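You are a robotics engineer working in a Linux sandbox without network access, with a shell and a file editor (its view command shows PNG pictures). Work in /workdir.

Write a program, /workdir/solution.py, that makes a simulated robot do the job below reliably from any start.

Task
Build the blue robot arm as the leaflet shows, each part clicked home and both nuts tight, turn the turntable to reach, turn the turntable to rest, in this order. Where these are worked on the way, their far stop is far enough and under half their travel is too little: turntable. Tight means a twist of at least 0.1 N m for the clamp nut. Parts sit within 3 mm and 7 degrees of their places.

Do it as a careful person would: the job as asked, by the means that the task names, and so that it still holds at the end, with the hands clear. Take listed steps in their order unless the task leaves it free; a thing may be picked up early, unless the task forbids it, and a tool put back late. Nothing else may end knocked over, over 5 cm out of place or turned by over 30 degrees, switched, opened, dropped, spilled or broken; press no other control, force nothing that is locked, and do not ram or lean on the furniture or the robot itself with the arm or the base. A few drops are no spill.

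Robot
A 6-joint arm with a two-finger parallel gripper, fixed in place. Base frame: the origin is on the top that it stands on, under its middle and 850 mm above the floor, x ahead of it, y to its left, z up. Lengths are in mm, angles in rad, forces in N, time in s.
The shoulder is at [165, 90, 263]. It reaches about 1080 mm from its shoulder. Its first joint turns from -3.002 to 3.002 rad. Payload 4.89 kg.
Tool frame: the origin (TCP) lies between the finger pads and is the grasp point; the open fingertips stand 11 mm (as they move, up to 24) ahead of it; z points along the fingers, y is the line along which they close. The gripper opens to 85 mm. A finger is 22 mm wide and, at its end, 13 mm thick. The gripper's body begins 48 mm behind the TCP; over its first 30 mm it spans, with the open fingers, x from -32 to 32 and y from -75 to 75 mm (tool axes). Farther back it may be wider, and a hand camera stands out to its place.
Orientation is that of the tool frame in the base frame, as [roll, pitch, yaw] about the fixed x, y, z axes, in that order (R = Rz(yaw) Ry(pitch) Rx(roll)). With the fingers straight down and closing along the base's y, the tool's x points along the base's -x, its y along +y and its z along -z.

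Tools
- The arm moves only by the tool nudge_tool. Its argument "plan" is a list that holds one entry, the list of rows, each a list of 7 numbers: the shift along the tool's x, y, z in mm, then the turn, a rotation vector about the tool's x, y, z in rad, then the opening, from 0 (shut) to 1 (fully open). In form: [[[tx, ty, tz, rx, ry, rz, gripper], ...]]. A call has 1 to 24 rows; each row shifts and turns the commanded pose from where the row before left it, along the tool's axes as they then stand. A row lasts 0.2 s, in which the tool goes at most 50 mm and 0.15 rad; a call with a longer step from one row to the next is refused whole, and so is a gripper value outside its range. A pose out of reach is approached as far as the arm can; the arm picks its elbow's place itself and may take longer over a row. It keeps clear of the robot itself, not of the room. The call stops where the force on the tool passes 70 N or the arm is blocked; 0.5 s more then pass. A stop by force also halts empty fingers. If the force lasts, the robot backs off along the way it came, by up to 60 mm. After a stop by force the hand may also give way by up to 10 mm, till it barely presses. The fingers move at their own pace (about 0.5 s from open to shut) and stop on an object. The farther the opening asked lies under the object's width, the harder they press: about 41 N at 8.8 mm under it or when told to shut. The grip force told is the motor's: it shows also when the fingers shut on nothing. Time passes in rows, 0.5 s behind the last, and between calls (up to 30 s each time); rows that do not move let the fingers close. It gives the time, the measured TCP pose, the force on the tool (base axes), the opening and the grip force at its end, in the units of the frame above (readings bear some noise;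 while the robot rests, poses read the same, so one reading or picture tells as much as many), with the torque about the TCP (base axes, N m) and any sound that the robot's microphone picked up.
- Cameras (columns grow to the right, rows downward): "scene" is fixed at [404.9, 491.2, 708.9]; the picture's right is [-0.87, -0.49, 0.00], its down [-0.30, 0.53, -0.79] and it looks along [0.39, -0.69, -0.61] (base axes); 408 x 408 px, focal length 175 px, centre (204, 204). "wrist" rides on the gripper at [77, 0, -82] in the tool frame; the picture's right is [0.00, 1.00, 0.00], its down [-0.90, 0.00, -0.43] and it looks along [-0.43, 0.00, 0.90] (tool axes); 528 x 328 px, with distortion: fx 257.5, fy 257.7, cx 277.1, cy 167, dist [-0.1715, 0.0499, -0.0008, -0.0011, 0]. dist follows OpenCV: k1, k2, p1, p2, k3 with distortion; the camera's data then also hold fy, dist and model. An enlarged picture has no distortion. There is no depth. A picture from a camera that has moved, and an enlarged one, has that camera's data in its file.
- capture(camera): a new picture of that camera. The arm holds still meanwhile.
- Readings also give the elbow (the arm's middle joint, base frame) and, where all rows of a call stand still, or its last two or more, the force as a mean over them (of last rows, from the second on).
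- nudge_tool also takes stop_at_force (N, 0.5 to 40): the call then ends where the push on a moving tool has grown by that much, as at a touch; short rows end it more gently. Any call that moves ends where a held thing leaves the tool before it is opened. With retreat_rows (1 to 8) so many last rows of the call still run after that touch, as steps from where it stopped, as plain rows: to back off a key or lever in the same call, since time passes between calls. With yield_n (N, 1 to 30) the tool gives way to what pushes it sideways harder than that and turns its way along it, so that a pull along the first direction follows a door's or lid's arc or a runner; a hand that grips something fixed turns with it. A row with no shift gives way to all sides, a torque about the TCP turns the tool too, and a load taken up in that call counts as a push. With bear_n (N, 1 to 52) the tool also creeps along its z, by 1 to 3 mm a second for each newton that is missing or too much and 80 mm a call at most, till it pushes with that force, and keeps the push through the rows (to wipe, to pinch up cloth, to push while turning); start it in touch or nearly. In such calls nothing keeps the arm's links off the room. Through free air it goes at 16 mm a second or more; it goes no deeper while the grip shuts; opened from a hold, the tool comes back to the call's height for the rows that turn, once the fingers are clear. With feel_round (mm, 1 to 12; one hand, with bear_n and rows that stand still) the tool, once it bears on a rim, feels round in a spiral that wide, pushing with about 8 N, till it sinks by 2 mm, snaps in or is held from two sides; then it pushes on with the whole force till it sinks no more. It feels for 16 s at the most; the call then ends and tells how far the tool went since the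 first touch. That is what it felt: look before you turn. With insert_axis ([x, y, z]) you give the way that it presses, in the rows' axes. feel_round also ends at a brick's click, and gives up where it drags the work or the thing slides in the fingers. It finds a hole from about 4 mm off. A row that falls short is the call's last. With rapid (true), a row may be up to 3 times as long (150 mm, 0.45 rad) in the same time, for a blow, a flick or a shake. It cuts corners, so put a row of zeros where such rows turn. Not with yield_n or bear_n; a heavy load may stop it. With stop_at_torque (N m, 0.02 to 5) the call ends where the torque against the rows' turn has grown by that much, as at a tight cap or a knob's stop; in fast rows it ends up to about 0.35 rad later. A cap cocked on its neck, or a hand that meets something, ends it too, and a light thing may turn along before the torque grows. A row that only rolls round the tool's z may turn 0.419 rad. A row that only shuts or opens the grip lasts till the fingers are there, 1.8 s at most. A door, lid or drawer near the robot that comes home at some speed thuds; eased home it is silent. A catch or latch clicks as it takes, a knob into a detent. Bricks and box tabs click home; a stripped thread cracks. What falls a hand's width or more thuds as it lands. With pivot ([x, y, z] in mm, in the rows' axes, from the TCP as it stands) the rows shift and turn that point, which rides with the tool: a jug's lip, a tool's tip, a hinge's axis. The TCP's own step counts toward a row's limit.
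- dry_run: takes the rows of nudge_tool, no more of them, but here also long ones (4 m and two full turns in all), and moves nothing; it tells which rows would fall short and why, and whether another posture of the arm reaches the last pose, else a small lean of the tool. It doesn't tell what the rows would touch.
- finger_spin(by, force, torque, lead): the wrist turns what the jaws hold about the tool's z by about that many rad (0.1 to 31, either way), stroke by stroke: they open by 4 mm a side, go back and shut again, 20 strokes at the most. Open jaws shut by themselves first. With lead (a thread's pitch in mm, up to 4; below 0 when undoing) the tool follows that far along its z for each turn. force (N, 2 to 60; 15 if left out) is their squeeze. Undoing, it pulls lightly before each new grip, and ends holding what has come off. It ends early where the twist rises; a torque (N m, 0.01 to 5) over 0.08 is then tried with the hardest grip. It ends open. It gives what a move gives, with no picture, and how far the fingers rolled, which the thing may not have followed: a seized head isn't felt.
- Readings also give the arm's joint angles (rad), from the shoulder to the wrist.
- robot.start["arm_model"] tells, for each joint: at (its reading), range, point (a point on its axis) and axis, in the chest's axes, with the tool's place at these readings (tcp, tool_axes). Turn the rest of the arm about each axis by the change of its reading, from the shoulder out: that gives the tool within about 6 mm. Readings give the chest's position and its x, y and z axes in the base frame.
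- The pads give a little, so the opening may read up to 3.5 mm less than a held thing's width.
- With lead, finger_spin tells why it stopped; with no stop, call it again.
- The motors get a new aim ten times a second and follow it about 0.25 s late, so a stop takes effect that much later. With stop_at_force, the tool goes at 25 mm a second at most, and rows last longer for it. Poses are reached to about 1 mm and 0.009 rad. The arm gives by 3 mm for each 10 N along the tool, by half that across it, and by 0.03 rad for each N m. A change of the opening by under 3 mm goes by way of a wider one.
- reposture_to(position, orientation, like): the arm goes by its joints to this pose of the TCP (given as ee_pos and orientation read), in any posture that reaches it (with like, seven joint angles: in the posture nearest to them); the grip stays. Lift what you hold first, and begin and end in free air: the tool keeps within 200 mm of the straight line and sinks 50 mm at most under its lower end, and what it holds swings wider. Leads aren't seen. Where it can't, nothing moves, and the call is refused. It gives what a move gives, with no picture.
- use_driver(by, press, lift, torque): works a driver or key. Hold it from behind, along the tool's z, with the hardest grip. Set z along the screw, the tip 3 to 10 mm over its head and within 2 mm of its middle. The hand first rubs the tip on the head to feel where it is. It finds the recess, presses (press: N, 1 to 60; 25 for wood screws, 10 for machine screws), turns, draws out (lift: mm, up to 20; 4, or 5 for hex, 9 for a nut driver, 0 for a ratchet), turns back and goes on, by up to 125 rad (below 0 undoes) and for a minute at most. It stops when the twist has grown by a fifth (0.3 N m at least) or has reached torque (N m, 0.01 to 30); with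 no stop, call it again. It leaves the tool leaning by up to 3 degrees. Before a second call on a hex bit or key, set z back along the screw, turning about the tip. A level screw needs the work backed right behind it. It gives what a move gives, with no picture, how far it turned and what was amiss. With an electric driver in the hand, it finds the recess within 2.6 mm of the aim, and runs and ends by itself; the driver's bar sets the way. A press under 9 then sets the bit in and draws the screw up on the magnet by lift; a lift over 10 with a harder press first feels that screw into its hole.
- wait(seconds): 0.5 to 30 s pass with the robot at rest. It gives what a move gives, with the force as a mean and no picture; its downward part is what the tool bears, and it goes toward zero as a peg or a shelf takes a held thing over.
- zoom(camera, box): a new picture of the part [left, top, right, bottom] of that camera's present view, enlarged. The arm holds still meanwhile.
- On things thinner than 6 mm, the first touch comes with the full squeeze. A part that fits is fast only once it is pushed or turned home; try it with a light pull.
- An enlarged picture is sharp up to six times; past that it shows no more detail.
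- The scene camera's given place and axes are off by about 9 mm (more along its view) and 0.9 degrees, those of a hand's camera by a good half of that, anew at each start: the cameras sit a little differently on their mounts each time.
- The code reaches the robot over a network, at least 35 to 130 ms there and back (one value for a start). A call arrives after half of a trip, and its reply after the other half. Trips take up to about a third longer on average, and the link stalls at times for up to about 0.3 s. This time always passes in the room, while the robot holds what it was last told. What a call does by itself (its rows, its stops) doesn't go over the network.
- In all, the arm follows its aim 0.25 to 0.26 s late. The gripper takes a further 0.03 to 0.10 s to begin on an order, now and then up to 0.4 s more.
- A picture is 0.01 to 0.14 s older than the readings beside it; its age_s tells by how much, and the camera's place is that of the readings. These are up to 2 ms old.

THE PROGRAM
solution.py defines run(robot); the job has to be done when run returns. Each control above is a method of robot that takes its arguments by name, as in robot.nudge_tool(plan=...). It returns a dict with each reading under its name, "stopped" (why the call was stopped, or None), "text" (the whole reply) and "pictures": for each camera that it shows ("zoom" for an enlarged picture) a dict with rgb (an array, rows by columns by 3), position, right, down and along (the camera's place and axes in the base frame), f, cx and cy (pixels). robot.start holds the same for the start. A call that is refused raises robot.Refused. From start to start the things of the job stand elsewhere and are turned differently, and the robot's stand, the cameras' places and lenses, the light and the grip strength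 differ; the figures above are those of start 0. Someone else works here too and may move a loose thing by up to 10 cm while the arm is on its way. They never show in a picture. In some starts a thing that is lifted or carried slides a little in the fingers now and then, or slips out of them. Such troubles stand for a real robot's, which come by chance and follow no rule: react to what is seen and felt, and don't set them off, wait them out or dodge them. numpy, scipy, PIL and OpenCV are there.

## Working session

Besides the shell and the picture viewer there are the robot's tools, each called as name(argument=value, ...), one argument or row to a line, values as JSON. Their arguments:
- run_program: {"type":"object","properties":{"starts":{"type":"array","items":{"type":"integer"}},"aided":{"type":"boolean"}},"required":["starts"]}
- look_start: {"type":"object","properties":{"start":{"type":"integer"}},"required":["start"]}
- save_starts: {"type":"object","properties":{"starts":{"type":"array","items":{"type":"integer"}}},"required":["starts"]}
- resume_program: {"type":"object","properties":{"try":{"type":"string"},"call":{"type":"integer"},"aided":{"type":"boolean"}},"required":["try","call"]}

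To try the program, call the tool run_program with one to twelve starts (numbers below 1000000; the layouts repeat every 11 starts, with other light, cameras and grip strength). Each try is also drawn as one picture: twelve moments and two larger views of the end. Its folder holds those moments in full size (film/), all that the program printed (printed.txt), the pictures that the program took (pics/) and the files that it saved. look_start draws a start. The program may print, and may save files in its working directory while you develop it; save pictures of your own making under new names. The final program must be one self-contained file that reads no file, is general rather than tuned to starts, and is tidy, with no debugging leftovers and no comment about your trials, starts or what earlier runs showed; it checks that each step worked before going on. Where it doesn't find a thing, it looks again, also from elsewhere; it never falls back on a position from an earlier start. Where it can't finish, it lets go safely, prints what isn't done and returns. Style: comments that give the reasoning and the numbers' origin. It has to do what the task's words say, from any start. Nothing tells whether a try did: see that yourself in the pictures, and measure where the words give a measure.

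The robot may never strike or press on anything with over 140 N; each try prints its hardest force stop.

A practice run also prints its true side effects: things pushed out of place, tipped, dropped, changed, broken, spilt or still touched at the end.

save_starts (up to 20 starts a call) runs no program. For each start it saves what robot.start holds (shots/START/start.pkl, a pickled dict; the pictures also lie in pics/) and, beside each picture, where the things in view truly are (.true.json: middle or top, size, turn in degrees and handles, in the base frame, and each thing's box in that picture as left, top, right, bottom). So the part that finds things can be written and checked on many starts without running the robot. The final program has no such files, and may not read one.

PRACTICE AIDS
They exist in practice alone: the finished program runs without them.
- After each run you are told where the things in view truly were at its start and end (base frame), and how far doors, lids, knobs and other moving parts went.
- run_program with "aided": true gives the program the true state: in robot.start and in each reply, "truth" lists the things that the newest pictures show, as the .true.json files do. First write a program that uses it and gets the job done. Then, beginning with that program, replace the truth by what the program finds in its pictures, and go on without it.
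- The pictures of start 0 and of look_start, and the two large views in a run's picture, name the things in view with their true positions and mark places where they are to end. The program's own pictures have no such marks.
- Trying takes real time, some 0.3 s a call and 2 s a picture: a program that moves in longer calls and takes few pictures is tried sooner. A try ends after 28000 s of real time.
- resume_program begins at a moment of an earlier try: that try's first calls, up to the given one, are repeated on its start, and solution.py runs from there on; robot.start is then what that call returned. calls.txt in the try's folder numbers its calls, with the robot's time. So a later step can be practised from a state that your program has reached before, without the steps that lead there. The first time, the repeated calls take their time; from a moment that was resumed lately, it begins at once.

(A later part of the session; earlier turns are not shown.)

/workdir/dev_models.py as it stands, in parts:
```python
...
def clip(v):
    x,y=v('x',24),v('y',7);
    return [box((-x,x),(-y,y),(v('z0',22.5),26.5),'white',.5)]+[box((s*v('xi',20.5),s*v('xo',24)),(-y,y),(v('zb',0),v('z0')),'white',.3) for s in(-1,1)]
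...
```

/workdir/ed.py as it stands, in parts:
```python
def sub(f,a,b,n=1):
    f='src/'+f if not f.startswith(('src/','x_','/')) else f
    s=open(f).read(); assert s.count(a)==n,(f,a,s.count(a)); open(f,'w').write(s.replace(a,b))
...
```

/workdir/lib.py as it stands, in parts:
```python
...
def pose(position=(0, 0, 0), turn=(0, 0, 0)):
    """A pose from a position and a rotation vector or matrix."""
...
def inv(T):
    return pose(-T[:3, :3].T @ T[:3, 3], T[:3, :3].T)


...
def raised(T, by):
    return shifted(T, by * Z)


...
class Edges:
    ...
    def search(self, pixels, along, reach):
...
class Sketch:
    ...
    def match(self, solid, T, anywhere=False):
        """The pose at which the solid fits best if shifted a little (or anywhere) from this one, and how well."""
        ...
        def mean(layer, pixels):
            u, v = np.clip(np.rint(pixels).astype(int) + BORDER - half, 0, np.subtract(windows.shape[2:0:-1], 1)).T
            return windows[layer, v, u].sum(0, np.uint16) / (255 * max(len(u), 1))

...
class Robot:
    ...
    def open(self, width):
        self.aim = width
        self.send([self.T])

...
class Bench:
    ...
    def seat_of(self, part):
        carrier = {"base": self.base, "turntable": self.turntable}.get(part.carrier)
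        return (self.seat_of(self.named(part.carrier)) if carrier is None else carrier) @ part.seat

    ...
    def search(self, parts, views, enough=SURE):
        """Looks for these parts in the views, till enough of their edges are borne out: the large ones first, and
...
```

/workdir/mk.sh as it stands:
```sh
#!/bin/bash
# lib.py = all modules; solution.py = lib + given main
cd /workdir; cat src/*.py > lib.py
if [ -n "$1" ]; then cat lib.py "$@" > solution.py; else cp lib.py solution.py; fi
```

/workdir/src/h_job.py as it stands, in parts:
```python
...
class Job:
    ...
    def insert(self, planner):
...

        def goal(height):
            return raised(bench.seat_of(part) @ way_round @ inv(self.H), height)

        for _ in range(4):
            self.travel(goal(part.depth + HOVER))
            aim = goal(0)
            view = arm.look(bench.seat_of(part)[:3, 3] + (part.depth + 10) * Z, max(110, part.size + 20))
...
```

```bash
cd /workdir && ./mk.sh && cmp solution.py solution_039_final.py && for s in 110 111 107; do echo "=== $s"; awk '/== upper/{f=1} f' runs/040_start$s/log.txt | grep -E "==|TRUTH|home|TURN|turned|sits (upper|elbow|forearm|claw plate)|track" | cut -c1-230 | sed 's/\[.o[0-9].*//' ; done | head -150
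```

```text
=== 110
 806 == upper arm  rt 1009 cpu 100
 836   TRUTH upper a 486,72,170 y154.0 t91
 838   TRUTH upper a 850,200,174 y0.0 t1
 844   track 0.52 [-0.1  0.1  0. ][ 0.   0.  -0.1] angle 0.0 
 844   TRUTH upper a 848,198,167 y0.0 t0
 846   TRUTH upper a 849,198,166 y0.0 t0
 846   TRUTH upper a 849,199,166 y0.0 t0
 847   TRUTH upper a 849,197,166 y0.0 t0
 848   TRUTH upper a 849,198,166 y0.0 t0
 849   TRUTH upper a 848,198,145 y0.0 t0
 852   home True [-0.   0.1 -0.2][-0.1 -0.1  0.2]
 855   sits upper arm True 0.68 0.62 [ 0.1  3.2 -0.3][ 1.  -0.3  1. ] 
 855 == elbow servo  rt 1055 cpu 106
 886   TRUTH elbow s 651,69,88 y-3.0 t0
 886   TRUTH elbow s 847,192,308 y0.0 t0
 889   TRUTH elbow s 848,192,231 y0.0 t0
 890   TRUTH elbow s 848,192,230 y0.0 t0
 891   track 0.49 [-0.6  0.2  0. ][ 0.   0.  -0.1] angle -0.1 
 891   TRUTH elbow s 846,193,221 y0.0 t0
 892   TRUTH elbow s 847,192,219 y0.0 t1
 893   TRUTH elbow s 846,193,220 y0.0 t0
 894   TRUTH elbow s 847,192,220 y0.0 t0
 895   TRUTH elbow s 847,192,220 y0.0 t1
 896   TRUTH elbow s 846,193,209 y0.0 t0
 898   home True [-0.5  0.4 -0.2][-0.3 -0.2 -0.1]
 901   sits elbow servo True 0.68 0.68 [-0.   0.2 -0.4][-0.2 -0.3  0.5] 
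 901 == servo clip  rt 1099 cpu 112
 940   track 0.55 [-0.1  0.2  0. ][ 0.   0.  -0.2] angle -0.3 
 949   home True [-0.3 -0.3 -0.9][  -0.2   -0.1 -179.9]
 952 == forearm  rt 1161 cpu 119
 989   TRUTH forearm 711,139,90 y-119.0 t0
 990   TRUTH forearm 788,176,341 y0.0 t0
 994   TRUTH forearm 788,175,259 y0.0 t1
 996   TRUTH forearm 788,175,258 y0.0 t0
 996   track 0.41 [-0.  -0.6  0. ][ 0.   0.  -0.2] angle -0.5 
 996   TRUTH forearm 788,175,251 y0.0 t0
 999   TRUTH forearm 787,176,250 y0.0 t1
 999   TRUTH forearm 789,175,249 y0.0 t0
1000   TRUTH forearm 787,175,251 y0.0 t0
1001   TRUTH forearm 788,175,249 y0.0 t1
1002   TRUTH forearm 789,175,229 y0.0 t0
1005   home True [ 0.7  0.2 -0.6][ 0.2 -0.  -0. ]
1005   TRUTH forearm 788,176,229 y0.0 t0
1008   sits forearm True 0.61 0.65 [-0.8  0.8  0.3][ 0.6  1.7 -0.1] 
1008 == claw plate  rt 1224 cpu 125
1037   TRUTH claw pl 786,46,82 y2.0 t0
1038   TRUTH claw pl 642,-27,82 y-14.0 t1
1040   TRUTH claw pl 712,176,354 y-1.0 t1
1042   TRUTH claw pl 712,175,272 y-1.0 t0
1044   track 0.44 [-0.1  0.6  0. ][0.  0.  0.1] angle -0.4 
1044   TRUTH claw pl 711,176,263 y0.0 t1
1046   TRUTH shoulde 868,207,88 y1.0 t0 | upper a 848,198,145 y1.0 t0 | elbow s 846,192,209 y1.0 t0 | forearm 788,174,228 y0.0 t0 | claw pl 711,174,242 y0.0 t0 | turntab 868,209,68 y1.0 tNone
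1050   home True [ 0.5 -1.7 -0.5][ 0.  -0.   0.2]
1050   TRUTH forearm 789,174,229 y0.0 t0 | claw pl 712,174,242 y0.0 t0
1054   sits claw plate True 0.65 0.68 [ 0.6 -2.  -0.5][-0.1  0.9  0.1] 
1054 == claw servo  rt 1277 cpu 131
1097   track 0.54 [ 0.4 -0.6  0. ][0.  0.  0.4] angle 0.1 
1102   TRUTH elbow s 846,193,209 y1.0 t0 | forearm 789,175,229 y0.0 t0 | claw pl 711,175,242 y0.0 t0 | turntab 868,209,68 y0.8 tNone
1105   home True [0.1 0.8 0.3][ 0.  -0.1  0. ]
1105   TRUTH claw pl 712,174,242 y0.0 t0
1108 == green claw finger  rt 1337 cpu 142
1135   TRUTH claw fi 809,-78,14 y131.0 t0 661,157,351 y0.0 t1
1137   TRUTH claw fi 809,-78,14 y131.0 t0 661,155,270 y0.0 t1
1139   track 0.45 [0.1 0.1 0. ][0.  0.  0.1] angle 0.2 
1139   TRUTH claw fi 809,-78,14 y131.0 t0 659,157,260 y0.0 t1
1142   TRUTH claw fi 809,-78,14 y131.0 t0 659,158,260 y0.0 t1
1143   TRUTH claw fi 809,-78,14 y131.0 t0 660,157,260 y0.0 t1
1144   TRUTH claw fi 809,-78,14 y131.0 t0 659,156,260 y0.0 t1
1145   TRUTH elbow s 846,192,209 y1.0 t0 | forearm 788,174,228 y0.0 t0 | claw pl 711,174,241 y0.0 t0 | claw fi 809,-78,14 y131.0 t0 659,157,241 y0.0 t0 | turntab 868,209,68 y0.9 tNone
1148   home True [-0.2  0.5 -0.2][ 0.1 -0.   0.4]
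1148   TRUTH forearm 789,174,229 y0.0 t0 | claw pl 712,174,242 y0.0 t0 | claw fi 809,-78,14 y131.0 t0 660,157,242 y0.0 t0
1152 == blue claw finger  rt 1386 cpu 148
1178   TRUTH claw fi 808,-78,14 y132.0 t1 660,157,242 y0.0 t0
1179   TRUTH claw fi 808,-29,49 y132.0 t1 660,157,242 y0.0 t0
1181   TRUTH claw fi 807,56,50 y132.0 t1 660,157,242 y0.0 t0
1184   TRUTH claw fi 780,75,48 y105.0 t0 660,157,242 y0.0 t0
1185   TRUTH claw fi 780,76,179 y105.0 t1 660,157,242 y0.0 t0
1186   TRUTH claw fi 665,-38,177 y36.0 t0 660,157,242 y0.0 t0
1189   TRUTH claw fi 658,191,349 y1.0 t0 660,157,242 y0.0 t0
1191   TRUTH claw fi 663,192,269 y1.0 t0 660,157,242 y0.0 t0
1193   track 0.38 [-0.1  0.2  0. ][0. 0. 0.] angle 0.2 
1193   TRUTH claw fi 659,191,261 y0.0 t1 660,157,242 y0.0 t0
1195   TRUTH claw fi 659,191,261 y0.0 t0 660,157,242 y0.0 t0
1196   TRUTH claw fi 659,191,262 y1.0 t1 660,157,242 y0.0 t0
1197   TRUTH claw fi 660,191,260 y0.0 t0 660,157,242 y0.0 t0
1198   TRUTH claw fi 658,191,261 y0.0 t0 660,157,242 y0.0 t0
1198   TRUTH forearm 788,174,228 y0.0 t0 | claw pl 711,174,242 y0.0 t0 | claw fi 659,191,241 y0.0 t0 659,157,241 y0.0 t0
1202   home True [-0.2 -0.  -0.6][-0.1  0.  -0. ]
1202   TRUTH forearm 789,174,228 y0.0 t0 | claw pl 712,174,242 y0.0 t0 | claw fi 660,191,242 y0.0 t0 660,157,242 y0.0 t0
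1216   track 0.55 [ 0.3 -0.   0. ][0.  0.  0.4] angle 0.3 
1232   track 0.44 [-0.2 -0.1  0. ][ 0.   0.  -0.5] angle -0.1 
1232   sits upper arm True 0.33 0.32 [ 1.4 -0.9 -0.7][-0.4 -0.9  0.6] 
1232   sits elbow servo True 0.24 0.28 [-0.4 -0.6 -1.8][-1.4  1.7  0.7] 
1232   sits forearm True 0.43 0.47 [-0.1 -0.1 -0.9][ 0.3  0.4 -0.1] 
1232   sits claw plate True 0.51 0.52 [-0.1 -0.1 -0.7][ 0.7  0.3 -0.2] 
1232 TURN to 2.0943951023931953
1243   TRUTH shoulde 867,206,88 y48.0 t0 | upper a 860,186,145 y48.0 t0 | elbow s 863,180,209 y48.0 t0 | forearm 837,126,228 y47.0 t0 | claw pl 784,69,242 y47.0 t0 | claw fi 736,43,242 y47.0 t0 761,20,242 y47.0 t0 | turntab 866,20
1249   TRUTH shoulde 867,205,88 y100.0 t0 | upper a 879,187,145 y101.0 t0 | elbow s 885,186,209 y101.0 t0 | forearm 912,132,229 y100.0 t0 | claw pl 926,56,242 y100.0 t0 | claw fi 918,2,242 y100.0 t0 951,8,242 y100.0 t0 | turntab 8
1254   TRUTH shoulde 867,205,88 y110.0 t0 | upper a 882,189,145 y111.0 t0 | elbow s 888,189,209 y111.0 t0 | forearm 924,141,229 y110.0 t0 | claw pl 950,68,242 y109.0 t0 | claw fi 951,13,242 y110.0 t0 984,25,242 y110.0 t0 | turntab
1255   TRUTH shoulde 867,205,88 y119.0 t0 | upper a 884,191,145 y119.0 t0 | elbow s 890,192,209 y120.0 t0 | forearm 934,150,229 y119.0 t0 | claw pl 970,82,242 y118.0 t0 | claw fi 980,29,242 y119.0 t0 1010,45,242 y119.0 t0 | turnta
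1261   TRUTH shoulde 867,205,88 y120.0 t0 | upper a 885,192,145 y120.0 t0 | elbow s 891,193,209 y120.0 t0 | forearm 935,151,229 y120.0 t0 | claw pl 973,84,242 y119.0 t0 | claw fi 983,31,242 y120.0 t0 1013,47,242 y120.0 t0 | turnta
1262   TRUTH upper a 885,191,145 y120.0 t0 | elbow s 890,192,209 y120.0 t0 | forearm 934,151,228 y119.0 t0 | claw pl 972,84,242 y119.0 t0 | claw fi 982,30,242 y119.0 t0 1012,46,242 y120.0 t0
1278   track 0.54 [-0.2 -0.7  0. ][ 0.   0.  -1.1] angle 119.1 
1278 turned True 119.1
1278 TURN to 0
1292   TRUTH shoulde 867,206,88 y72.0 t0 | upper a 869,184,145 y72.0 t0 | elbow s 873,180,209 y72.0 t0 | forearm 872,120,229 y71.0 t0 | claw pl 847,47,242 y71.0 t0 | claw fi 814,3,242 y71.0 t0 846,-8,242 y71.0 t0 | turntab 865,206
1298   TRUTH shoulde 868,207,88 y17.0 t0 | upper a 851,193,145 y18.0 t0 | elbow s 851,187,209 y18.0 t0 | forearm 801,154,229 y17.0 t0 | claw pl 727,132,242 y16.0 t0 | claw fi 672,134,242 y17.0 t0 682,101,242 y17.0 t0 | turntab 867
1303   TRUTH shoulde 868,207,88 y10.0 t0 | upper a 850,195,145 y11.0 t0 | elbow s 849,189,209 y11.0 t0 | forearm 795,162,229 y10.0 t0 | claw pl 719,149,242 y9.0 t0 | claw fi 665,158,242 y10.0 t0 670,124,242 y10.0 t0 | turntab 868,
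1304   TRUTH shoulde 868,207,88 y2.0 t0 | upper a 849,198,145 y2.0 t0 | elbow s 847,192,209 y2.0 t0 | forearm 789,174,229 y1.0 t0 | claw pl 712,173,242 y1.0 t0 | claw fi 660,189,242 y1.0 t0 660,155,242 y1.0 t0 | turntab 868,209,68
1310   TRUTH shoulde 868,207,88 y0.0 t0 | upper a 848,199,145 y0.0 t0 | elbow s 846,193,209 y0.0 t0 | forearm 788,176,229 y-1.0 t0 | claw pl 711,178,242 y-1.0 t0 | claw fi 659,196,242 y-1.0 t0 659,162,242 y-1.0 t0 | turntab 868,20
1312   TRUTH upper a 848,198,145 y0.0 t0 | forearm 788,176,228 y-1.0 t0 | claw pl 711,177,242 y-1.0 t0 | claw fi 659,195,242 y-1.0 t0 659,160,242 y0.0 t0
1323   track 0.44 [-0.5 -0.2  0. ][ 0.   0.  -0.9] angle -1.1 
1323 turned True -1.1
=== 111
 779 == upper arm  rt 965 cpu 117
 832 == upper arm  rt 1014 cpu 128
 858   TRUTH upper a 577,-566,180 y-60.0 t92
 860   TRUTH upper a 768,-432,246 y-45.0 t1
 864   TRUTH upper a 738,-459,171 y-45.0 t1
 867   track 0.47 [-0.2  0.2  0. ][0.  0.  0.5] angle 0.4 
 867   TRUTH upper a 739,-460,166 y-45.0 t0
 869   TRUTH upper a 740,-460,167 y-45.0 t0
 870   TRUTH upper a 741,-460,167 y-45.0 t0
 871   TRUTH upper a 740,-460,166 y-45.0 t0
 872   TRUTH upper a 741,-460,167 y-45.0 t0
 872   TRUTH upper a 740,-460,145 y-45.0 t0
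 875   home True [-0.1 -0.4 -0.8][-0.2  0.2 -0.1]
 879   sits upper arm True 0.67 0.59 [ 0.2  3.1 -0.6][ 1.2 -0.3 -0.1] 
 879 == elbow servo  rt 1059 cpu 133
 904   TRUTH elbow s 410,-237,89 y-170.0 t0
 909 == elbow servo  rt 1085 cpu 136
 951   TRUTH elbow s 667,-348,82 y-12.0 t154
 952   TRUTH elbow s 463,-471,89 y-26.0 t133
 954   TRUTH elbow s 533,-524,116 y-30.0 t90
 963 == elbow servo  rt 1146 cpu 148
1018   TRUTH elbow s 542,-514,108 y-32.0 t154
1020   TRUTH elbow s 532,-527,91 y147.0 t91
1026   TRUTH elbow s 533,-526,91 y151.0 t90
1034 == elbow servo  rt 1234 cpu 177
1080   TRUTH elbow s 616,-445,125 y170.0 t85
1081   TRUTH elbow s 704,-492,259 y-46.0 t1
1086   TRUTH elbow s 735,-461,228 y-46.0 t0
1087   TRUTH elbow s 734,-461,228 y-46.0 t0
1088   track 0.33 [ 0.1 -0.3  0. ][ 0.   0.  -1.2] angle -0.8 
1088   TRUTH elbow s 735,-462,220 y-46.0 t1
1090   TRUTH elbow s 735,-462,219 y-46.0 t0
1091   TRUTH elbow s 734,-462,220 y-46.0 t1
1092   TRUTH elbow s 735,-464,219 y-46.0 t1
1093   TRUTH elbow s 735,-462,220 y-46.0 t1
```

```bash
cd /workdir && grep -n "def track" -A42 src/f_bench.py; grep -n "def set_stand" -A22 src/f_bench.py; grep -n "^def fit" -A48 src/c_vision.py; grep -n "CLOSELY\|WIDELY" src/*.py | head -4
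```

```text
87:    def track(self, views, base, reaches, blockers=()):
88-        """Follows the turntable, and if asked the base, in new views: neither is fixed, so any push may move them.
89-
90-        Returns the share of edges borne out; if that is too small, nothing is changed.
91-        """
92-        lower, upper = self.built()
93-        B, T, slack = self.base, self.turntable, reaches[0] / 3
94-        upright = slack, slack, 0.02, 2e-4, 2e-4
95-        if base:
96-            B, support = fit(lower, B, views, reaches, [*blockers, (upper, T)], (*upright, 0.01 * slack), most=900)
97-            T = B @ inv(self.base) @ T
98-        if base != "only":
99-            T, support = fit(upper, T, views, reaches, [*blockers, (lower, B)], (*upright, 0.04 * slack), T, 1200)
100-            B = B if base else shifted(B, T[:3, 3] - B[:3, 3])
101-        if support > FAIR:
102-            self.set_stand(B, T)
103-        return support
104-
105-    def spot_work(self, view):
106-        """Finds the base, and the turntable's angle on it, anywhere in a view; tells whether it did."""
107-        known, B = (self.base, self.turntable), planar(spot_stand(view, self.base)[0])
108-        sketch, upper = Sketch(view, 2), self.built()[1]
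109-        turned = [B @ pose(turn=a * Z) for a in np.linspace(0, REACH, 31)]
110-        self.set_stand(B, max(turned, key=lambda T: sketch.match(upper, T)[1]))
111-        found = self.track([view], True, WIDELY) > FAIR
112-        if not found:
113-            self.set_stand(*known)
114-        return found
115-
116-    def in_seat(self, part, views):
117-        """The share of a part's edges that the views bear out in its seat: 0 if they clearly show it beside or above
118-        that, and FAIR if they hardly show the place."""
119-        seat, blockers = self.seat_of(part), self.things(but=[part])
120-        if sum(len(Edges(part.solid, seat, view, 1, blockers, 400).points) for view in views) < 30:
121-            return FAIR
122-        held, support = fit(part.solid, seat, views, (2, 1), blockers, (0.5, 0.5, 0.1, 0.01, 0.01, 0.01))
123-        free, other = fit(part.solid, seat, views, (5, 2.5, 1), blockers, (2, 2, 3, 0.1, 0.1, 0.1))
124-        off = gap(free, held, part.solid.centre)[0] > 2.5 or angle(free[:3, 2], Z) > 0.1
125-        return 0.0 if off and other > max(1.25 * support, 0.9 * SURE) else support
126-
127-    def to_come(self, part):
128-        """(solid, pose) of the parts that will sit in the arm by the time that this one goes in, and don't yet."""
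129-        return [(other.solid, self.seat_of(other)) for other in self.parts[:self.parts.index(part)] if not other.seated]
76:    def set_stand(self, base, turntable):
77-        self.base, self.turntable = planar(base), planar(turntable)
78-        for part in self.parts:
79-            if part.seated:
80-                part.T = self.seat_of(part)
81-
82-    @property
83-    def turned(self):
84-        """The turntable's angle from REST."""
85-        return wrap(heading(self.turntable[:3, 0]) - heading(self.base[:3, 0]))
86-
87-    def track(self, views, base, reaches, blockers=()):
88-        """Follows the turntable, and if asked the base, in new views: neither is fixed, so any push may move them.
89-
90-        Returns the share of edges borne out; if that is too small, nothing is changed.
91-        """
92-        lower, upper = self.built()
93-        B, T, slack = self.base, self.turntable, reaches[0] / 3
94-        upright = slack, slack, 0.02, 2e-4, 2e-4
95-        if base:
96-            B, support = fit(lower, B, views, reaches, [*blockers, (upper, T)], (*upright, 0.01 * slack), most=900)
97-            T = B @ inv(self.base) @ T
98-        if base != "only":
234:def fit(solid, T, views, reaches, blockers=(), loose=(20, 20, 20, 1, 1, 1), frame=None, most=400, first=None):
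235-    """Moves a solid till its edges lie on the pictures' edges. Returns its pose and the share of edges borne out.
236-
237-    reaches tells how far (mm) edges are sought in each round, and loose how far the pose may be from the given one:
238-    mm along and rad about the axes of frame (if none is given, the base's axes through the solid's middle).
239-    The search begins at the pose first, if that is given.
240-    """
241-    prior, frame = T, pose(apply(T, solid.centre)) if frame is None else frame
242-    hinge = apply(inv(T), frame[:3, 3])
243-    T = T if first is None else first
244-    turned = np.kron(np.eye(2), frame[:3, :3])
245-    stiffness = turned @ np.diag(1 / np.square(loose)) @ turned.T
246-    for reach in reaches:
247-        found = [Edges(solid, T, view, reach, blockers, most) for view in views]
248-        for spread in reach * SPREADS:
249-            middle = apply(T, hinge)
250-            A, b = stiffness.copy(), stiffness @ np.r_[frame[:3, 3] - middle, rotvec(prior @ inv(T))]
251-            for edges in found:
252-                miss, weight, lever = edges.pulls(T, spread)
253-                J = np.hstack([lever, np.cross(apply(T, edges.points) - middle, lever)])
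254-                A += ALIKE * J.T @ (J * weight[:, None])
255-                b += ALIKE * J.T @ (weight * miss)
256-            T = twisted(T, np.linalg.solve(A, b), middle)
257-    return T, borne_out(found, T)
258-
259-
260-def calibrate(solid, T, views):
261-    """Finds the camera's true pose in its told one, from views all round a solid that stands on the bench.
262-
263-    The views' common mount is changed in place. Returns the solid's pose and each view's share of edges borne out.
264-    """
265-    def alone(view):
266-        """The solid's pose as this view has it: views rolled against each other may disagree by 4 cm."""
267-        guesses = T, Sketch(view, 3).match(solid, T)[0]
268-        return max((fit(solid, P, [view], WIDELY, loose=(12, 12, 12, 0.02, 0.02, 0.05)) for P in guesses),
269-                   key=score_of)[0]
270-
271-    mount = views[0].mount
272-    stiffness = 1 / np.square([6, 6, 12, 0.02, 0.02, 0.02, 50, 50, 1])      # the told pose's errors; the solid is free
273-    for reach in (40, 6, 3, 1.5, 1):
274-        found = [Edges(solid, T, view, reach, (), 700) if reach < 40 else Edges(solid, alone(view), view, 1.5, (), 700)
275-                 for view in views]
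276-        for spread in reach * SPREADS:
277-            A, b = np.diag(stiffness), -stiffness * np.r_[mount[:3, 3], rotvec(mount), np.zeros(3)]
278-            for edges in found:
279-                miss, weight, lever = edges.pulls(T, spread)
280-                points, camera = apply(T, edges.points), edges.view.camera
281-                J = np.hstack([-lever @ camera[:3, :3], -np.cross(points - camera[:3, 3], lever) @ camera[:3, :3],
282-                               lever[:, :2], np.cross(points - T[:3, 3], lever)[:, 2:]])
src/c_vision.py:230:CLOSELY, WIDELY = (3, 1.5, 1), (12, 6, 3, 1.5)                          # how far edges are sought, round by round
src/c_vision.py:268:        return max((fit(solid, P, [view], WIDELY, loose=(12, 12, 12, 0.02, 0.02, 0.05)) for P in guesses),
src/f_bench.py:111:        found = self.track([view], True, WIDELY) > FAIR
src/f_bench.py:165:        T, _ = fit(solid, self.board, views, WIDELY, loose=(20, 20, 0.01, 1e-4, 1e-4, 0.1))
```

```bash
cd /workdir && python3 - <<'EOF'
import re,glob,collections,numpy as np
A=collections.defaultdict(list)
for f in sorted(glob.glob('runs/03[68]_start*/log.txt')):
    n=None;last=None
    for l in open(f):
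        m=re.match(r' *\d+ == (.*?) +(ASIDE )?rt',l)
        if m: n=m.group(1)
        m=re.search(r'track .* angle (-?[\d.]+)',l)
        if m: last=float(m.group(1))
        if '  home True' in l and last is not None: A[n].append(last)
        if l.split()[1:2]==['turned'] and abs(float(l.split()[3]))<10: A['END'].append(float(l.split()[3]))
for n,v in A.items():
    v=np.array(v); print('%-18s n%d mean %.2f sd %.2f min %.1f max %.1f'%(n,len(v),v.mean(),v.std(),v.min(),v.max()))
EOF
```

```text
battery pack       n24 mean 0.00 sd 0.00 min 0.0 max 0.0
control board      n24 mean 0.00 sd 0.00 min 0.0 max 0.0
shoulder servo     n24 mean -0.20 sd 0.16 min -0.5 max 0.1
clamp bar          n24 mean -0.08 sd 0.20 min -0.4 max 0.4
upper arm          n23 mean 0.07 sd 0.39 min -0.8 max 1.2
elbow servo        n23 mean 0.03 sd 0.29 min -0.5 max 0.5
servo clip         n23 mean -0.23 sd 0.34 min -1.2 max 0.3
forearm            n23 mean -0.33 sd 0.54 min -1.2 max 0.9
claw plate         n23 mean -0.52 sd 0.49 min -1.5 max 0.4
claw servo         n23 mean -0.46 sd 0.53 min -1.5 max 0.5
green claw finger  n23 mean -0.32 sd 0.51 min -1.4 max 0.8
blue claw finger   n23 mean -0.31 sd 0.57 min -1.3 max 0.9
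END                n23 mean -1.03 sd 0.46 min -1.8 max 0.1
```

```bash
cd /workdir && grep -h "calibrated True" runs/038_start*/log.txt | cut -c1-80; grep -n "^def about" -A6 src/a_head.py; sed -n 1,12p src/a_head.py; grep -n "def seat_of" -A6 src/f_bench.py; grep -n '"upper arm"\|"forearm"\|"claw plate"' -A3 src/d_kit.py | sed -n 1,30p | cut -c1-140
```

```text
  35 calibrated True [ 759.8 -469.8    0. ][  0.   0. -45.] [ 0.8 -4.   2.9] [-1
  34 calibrated True [869.4 205.    0. ][ 0.   0.  -0.1] [ 2.8 -2.3 -5.4] [8.3 0
  45 calibrated True [ 760.  -469.7    0. ][  0.    0.  -44.9] [-5.8 -2.6 -7.4] 
  37 calibrated True [869.6 204.8   0. ][0. 0. 0.] [1.  4.6 1.3] [12.9 -4.5 -1.3
  43 calibrated True [ 760. -469.    0.][  0.    0.  -44.9] [ 3.3  3.8 -2.5] [ 3
  40 calibrated True [869.5 205.    0. ][0. 0. 0.] [ 4.2  6.7 -4.2] [17.7  2.1  
  46 calibrated True [943.  209.6   0. ][ 0.   0.  -1.7] [-2.   5.8  1.5] [ -0.9
  38 calibrated True [850.7 200.9   0. ][ 0.   0.  -3.5] [-4.  -2.7 -9.1] [ -0.9
  43 calibrated True [869.7 204.8   0. ][ 0.  0. -0.] [ 2.5 -3.5 -6.3] [1.6 5.2 
  41 calibrated True [869.4 205.1   0. ][ 0.  0. -0.] [ 0.2  4.1 -2. ] [-2.8  4.
  35 calibrated True [869.1 205.4   0. ][ 0.   0.  -0.1] [-0.9  2.6  1.7] [-2.2 
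  45 calibrated True [868.7 204.2   0. ][ 0.  0. -0.] [ 0.   7.1 -7.5] [2.7 4.1 
78:def about(point, turn):
79-    """The motion that turns things about this point."""
80-    return pose(point, turn) @ pose(-np.asarray(point, float))
81-
82-
83-def gap(A, B, point=(0, 0, 0)):
84-    """How far two poses of a thing are apart, at this point of it: (mm, rad)."""
"""Builds the kit's robot arm as its leaflet shows, then turns it to REACH and back to REST.

Lengths are in mm, angles in rad, forces in N. A pose is a 4 x 4 matrix.
"""
import collections
import contextlib
import functools
import itertools
import operator

import cv2
import numpy as np
59:    def seat_of(self, part):
60-        carrier = {"base": self.base, "turntable": self.turntable}.get(part.carrier)
61-        return (self.seat_of(self.named(part.carrier)) if carrier is None else carrier) @ part.seat
62-
63-    def loose(self):
64-        return [part for part in self.parts if not part.seated]
65-
100:    "upper arm": socket("blue") + cradle(-11.5, 16.4, 19.9, (28.9, 32.5), (7.2, 10.2), -0.9, (101.1, 109))
101-    + [prism([(-11.9, 21.9), (11.9, 21.9), (3.3, 96.1), (-26.7, 96.1)], span(3.9), "blue", 1),
102-       prism([(-2.5, 21.9), (2.5, 21.9), (-9, 96.1), (-14, 96.1)], (3.9, 7), "blue", 1),
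103-       prism([(7, 71), (7, 96.1), (27.9, 96.1)], span(3, -11.6), "blue", 0),
--
108:    "forearm": socket("green") + [box((-101, 0), span(2.9), (0.4, 21.8), "green", 0.5),
109-                                  box(span(10.8, -101), span(6.9), (0.3, 21.8), "green", 0.7),
110-                                  tenon(span(8, -101), span(2.95), (21.8, 39.3), "green")],
111:    "claw plate": socket("blue") + pocket((-26.05, 0), (6.4, 11.9), (9.5, 15), (4.4, 12.7), "blue")
112-    + [box((-40, -11.9), span(13), (0, 4.4), "blue", 0.7), box((-63.7, -40), span(24.8), (0, 4.4), "blue", 1)]
113-    + [tenon(span(4, -53.05), span(4, 12 * s), (4.4, 19.9), "blue", rise=2) for s in SIDES],
114-    "claw servo": [box(span(5.95), span(11.35), (0, 21.3), "red", 0.6),
--
197:        return Part(colour + " claw finger", colour, "claw plate", (-53.05, -12 * side, 4.4), 16,
198-                    [((-32, -10), span(4.6, 0.5 * side), (0, 10.1), 1, 0.44 * side),
199-                     ((-30, -7), span(9, -9 * side), (0, 10.1), 2),
200-                     ((-58, 7.9), span(4, 0.75 * side), (0, 10.1), 0), (span(7.5), span(7.9), (5.5, 11.9), 1)])
--
217:        Part("upper arm", "blue", "shoulder servo", (-10, -27.85, 21.4), 18,
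218-             [(span(19.9, -11.5), (-1, 32), (96.5, 108), 0), (span(11.9), span(6.5), (0.5, 21.5), 0),
219-              (span(11.5), span(6.9), (0.5, 21.5), 1)]),
220:        Part("elbow servo", "purple", "upper arm", (-11.5, 13.7, 101.1), 8,
221-             [(span(15.65), (-3.5, 14), (0.7, 16.3), 0), (span(15), span(14.8), (0.7, 16.3), 1),
222-              (span(15), span(14), (0, 17), 2)]),
223:        Part("servo clip", "white", "upper arm", (-11.5, 22, 96), 22,
224-             [(span(24.2), span(6.9), (8, 25.5), 0), (span(23), span(6.95), (22, 26), 1)], [pose(turn=np.pi * Z)]),
225:        Part("forearm", "green", "elbow servo", (-7.95, -24.25, 17.9), 18,
226-             [(span(11.4), span(6.9), (0.5, 21.4), 1), ((-89, -13), span(2.9), (1, 21.3), 1),
227-              (span(8, -101), span(2.9), (22, 36.8), 0), ((-89, -13), span(2.5), (0.4, 21.8), 2)]),
228:        Part("claw plate", "blue", "forearm", (-101, 0, 22), 18,
```

```bash
cd /workdir && cat > e8.py <<'EOF'
from ed import sub
sub('src/h_job.py','''        def goal(height):
            return raised(bench.seat_of(part) @ way_round @ inv(self.H), height)
''','''        def goal(height):
            # A joint keeps the turn that it has as it clicks, and such turns add up along the arm. The turntable cannot
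            # pass its stop, so a seeming turn past it is not handed on, as far as a joint's play (0.02 rad) allows.
            squared = pose(turn=np.clip(-bench.turned, 0, 0.02) * Z)
            return raised(bench.seat_of(part) @ squared @ way_round @ inv(self.H), height)
''')
EOF
cat ed.py; python3 e8.py; diff -r src src_039; awk 'length>120' src/*.py; ./mk.sh x_log.py && python3 -c "import solution" && rm -f log.txt && cp -r src src_041
```

```text
def sub(f,a,b,n=1):
    f='src/'+f if not f.startswith(('src/','x_','/')) else f
    s=open(f).read(); assert s.count(a)==n,(f,a,s.count(a)); open(f,'w').write(s.replace(a,b))
def cut(f,a,b,new):
    f='src/'+f if not f.startswith(('src/','x_','/')) else f
    s=open(f).read(); assert s.count(a)==1,(f,a,s.count(a)); i=s.index(a); j=s.index(b,i+1) if b else len(s); open(f,'w').write(s[:i]+new+s[j:])
diff -r src/h_job.py src_039/h_job.py
382,385c382
<             # A joint keeps the turn that it has as it clicks, and such turns add up along the arm. The turntable cannot
<             # pass its stop, so a seeming turn past it is not handed on, as far as a joint's play (0.02 rad) allows.
<             squared = pose(turn=np.clip(-bench.turned, 0, 0.02) * Z)
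<             return raised(bench.seat_of(part) @ squared @ way_round @ inv(self.H), height)
---
>             return raised(bench.seat_of(part) @ way_round @ inv(self.H), height)
```

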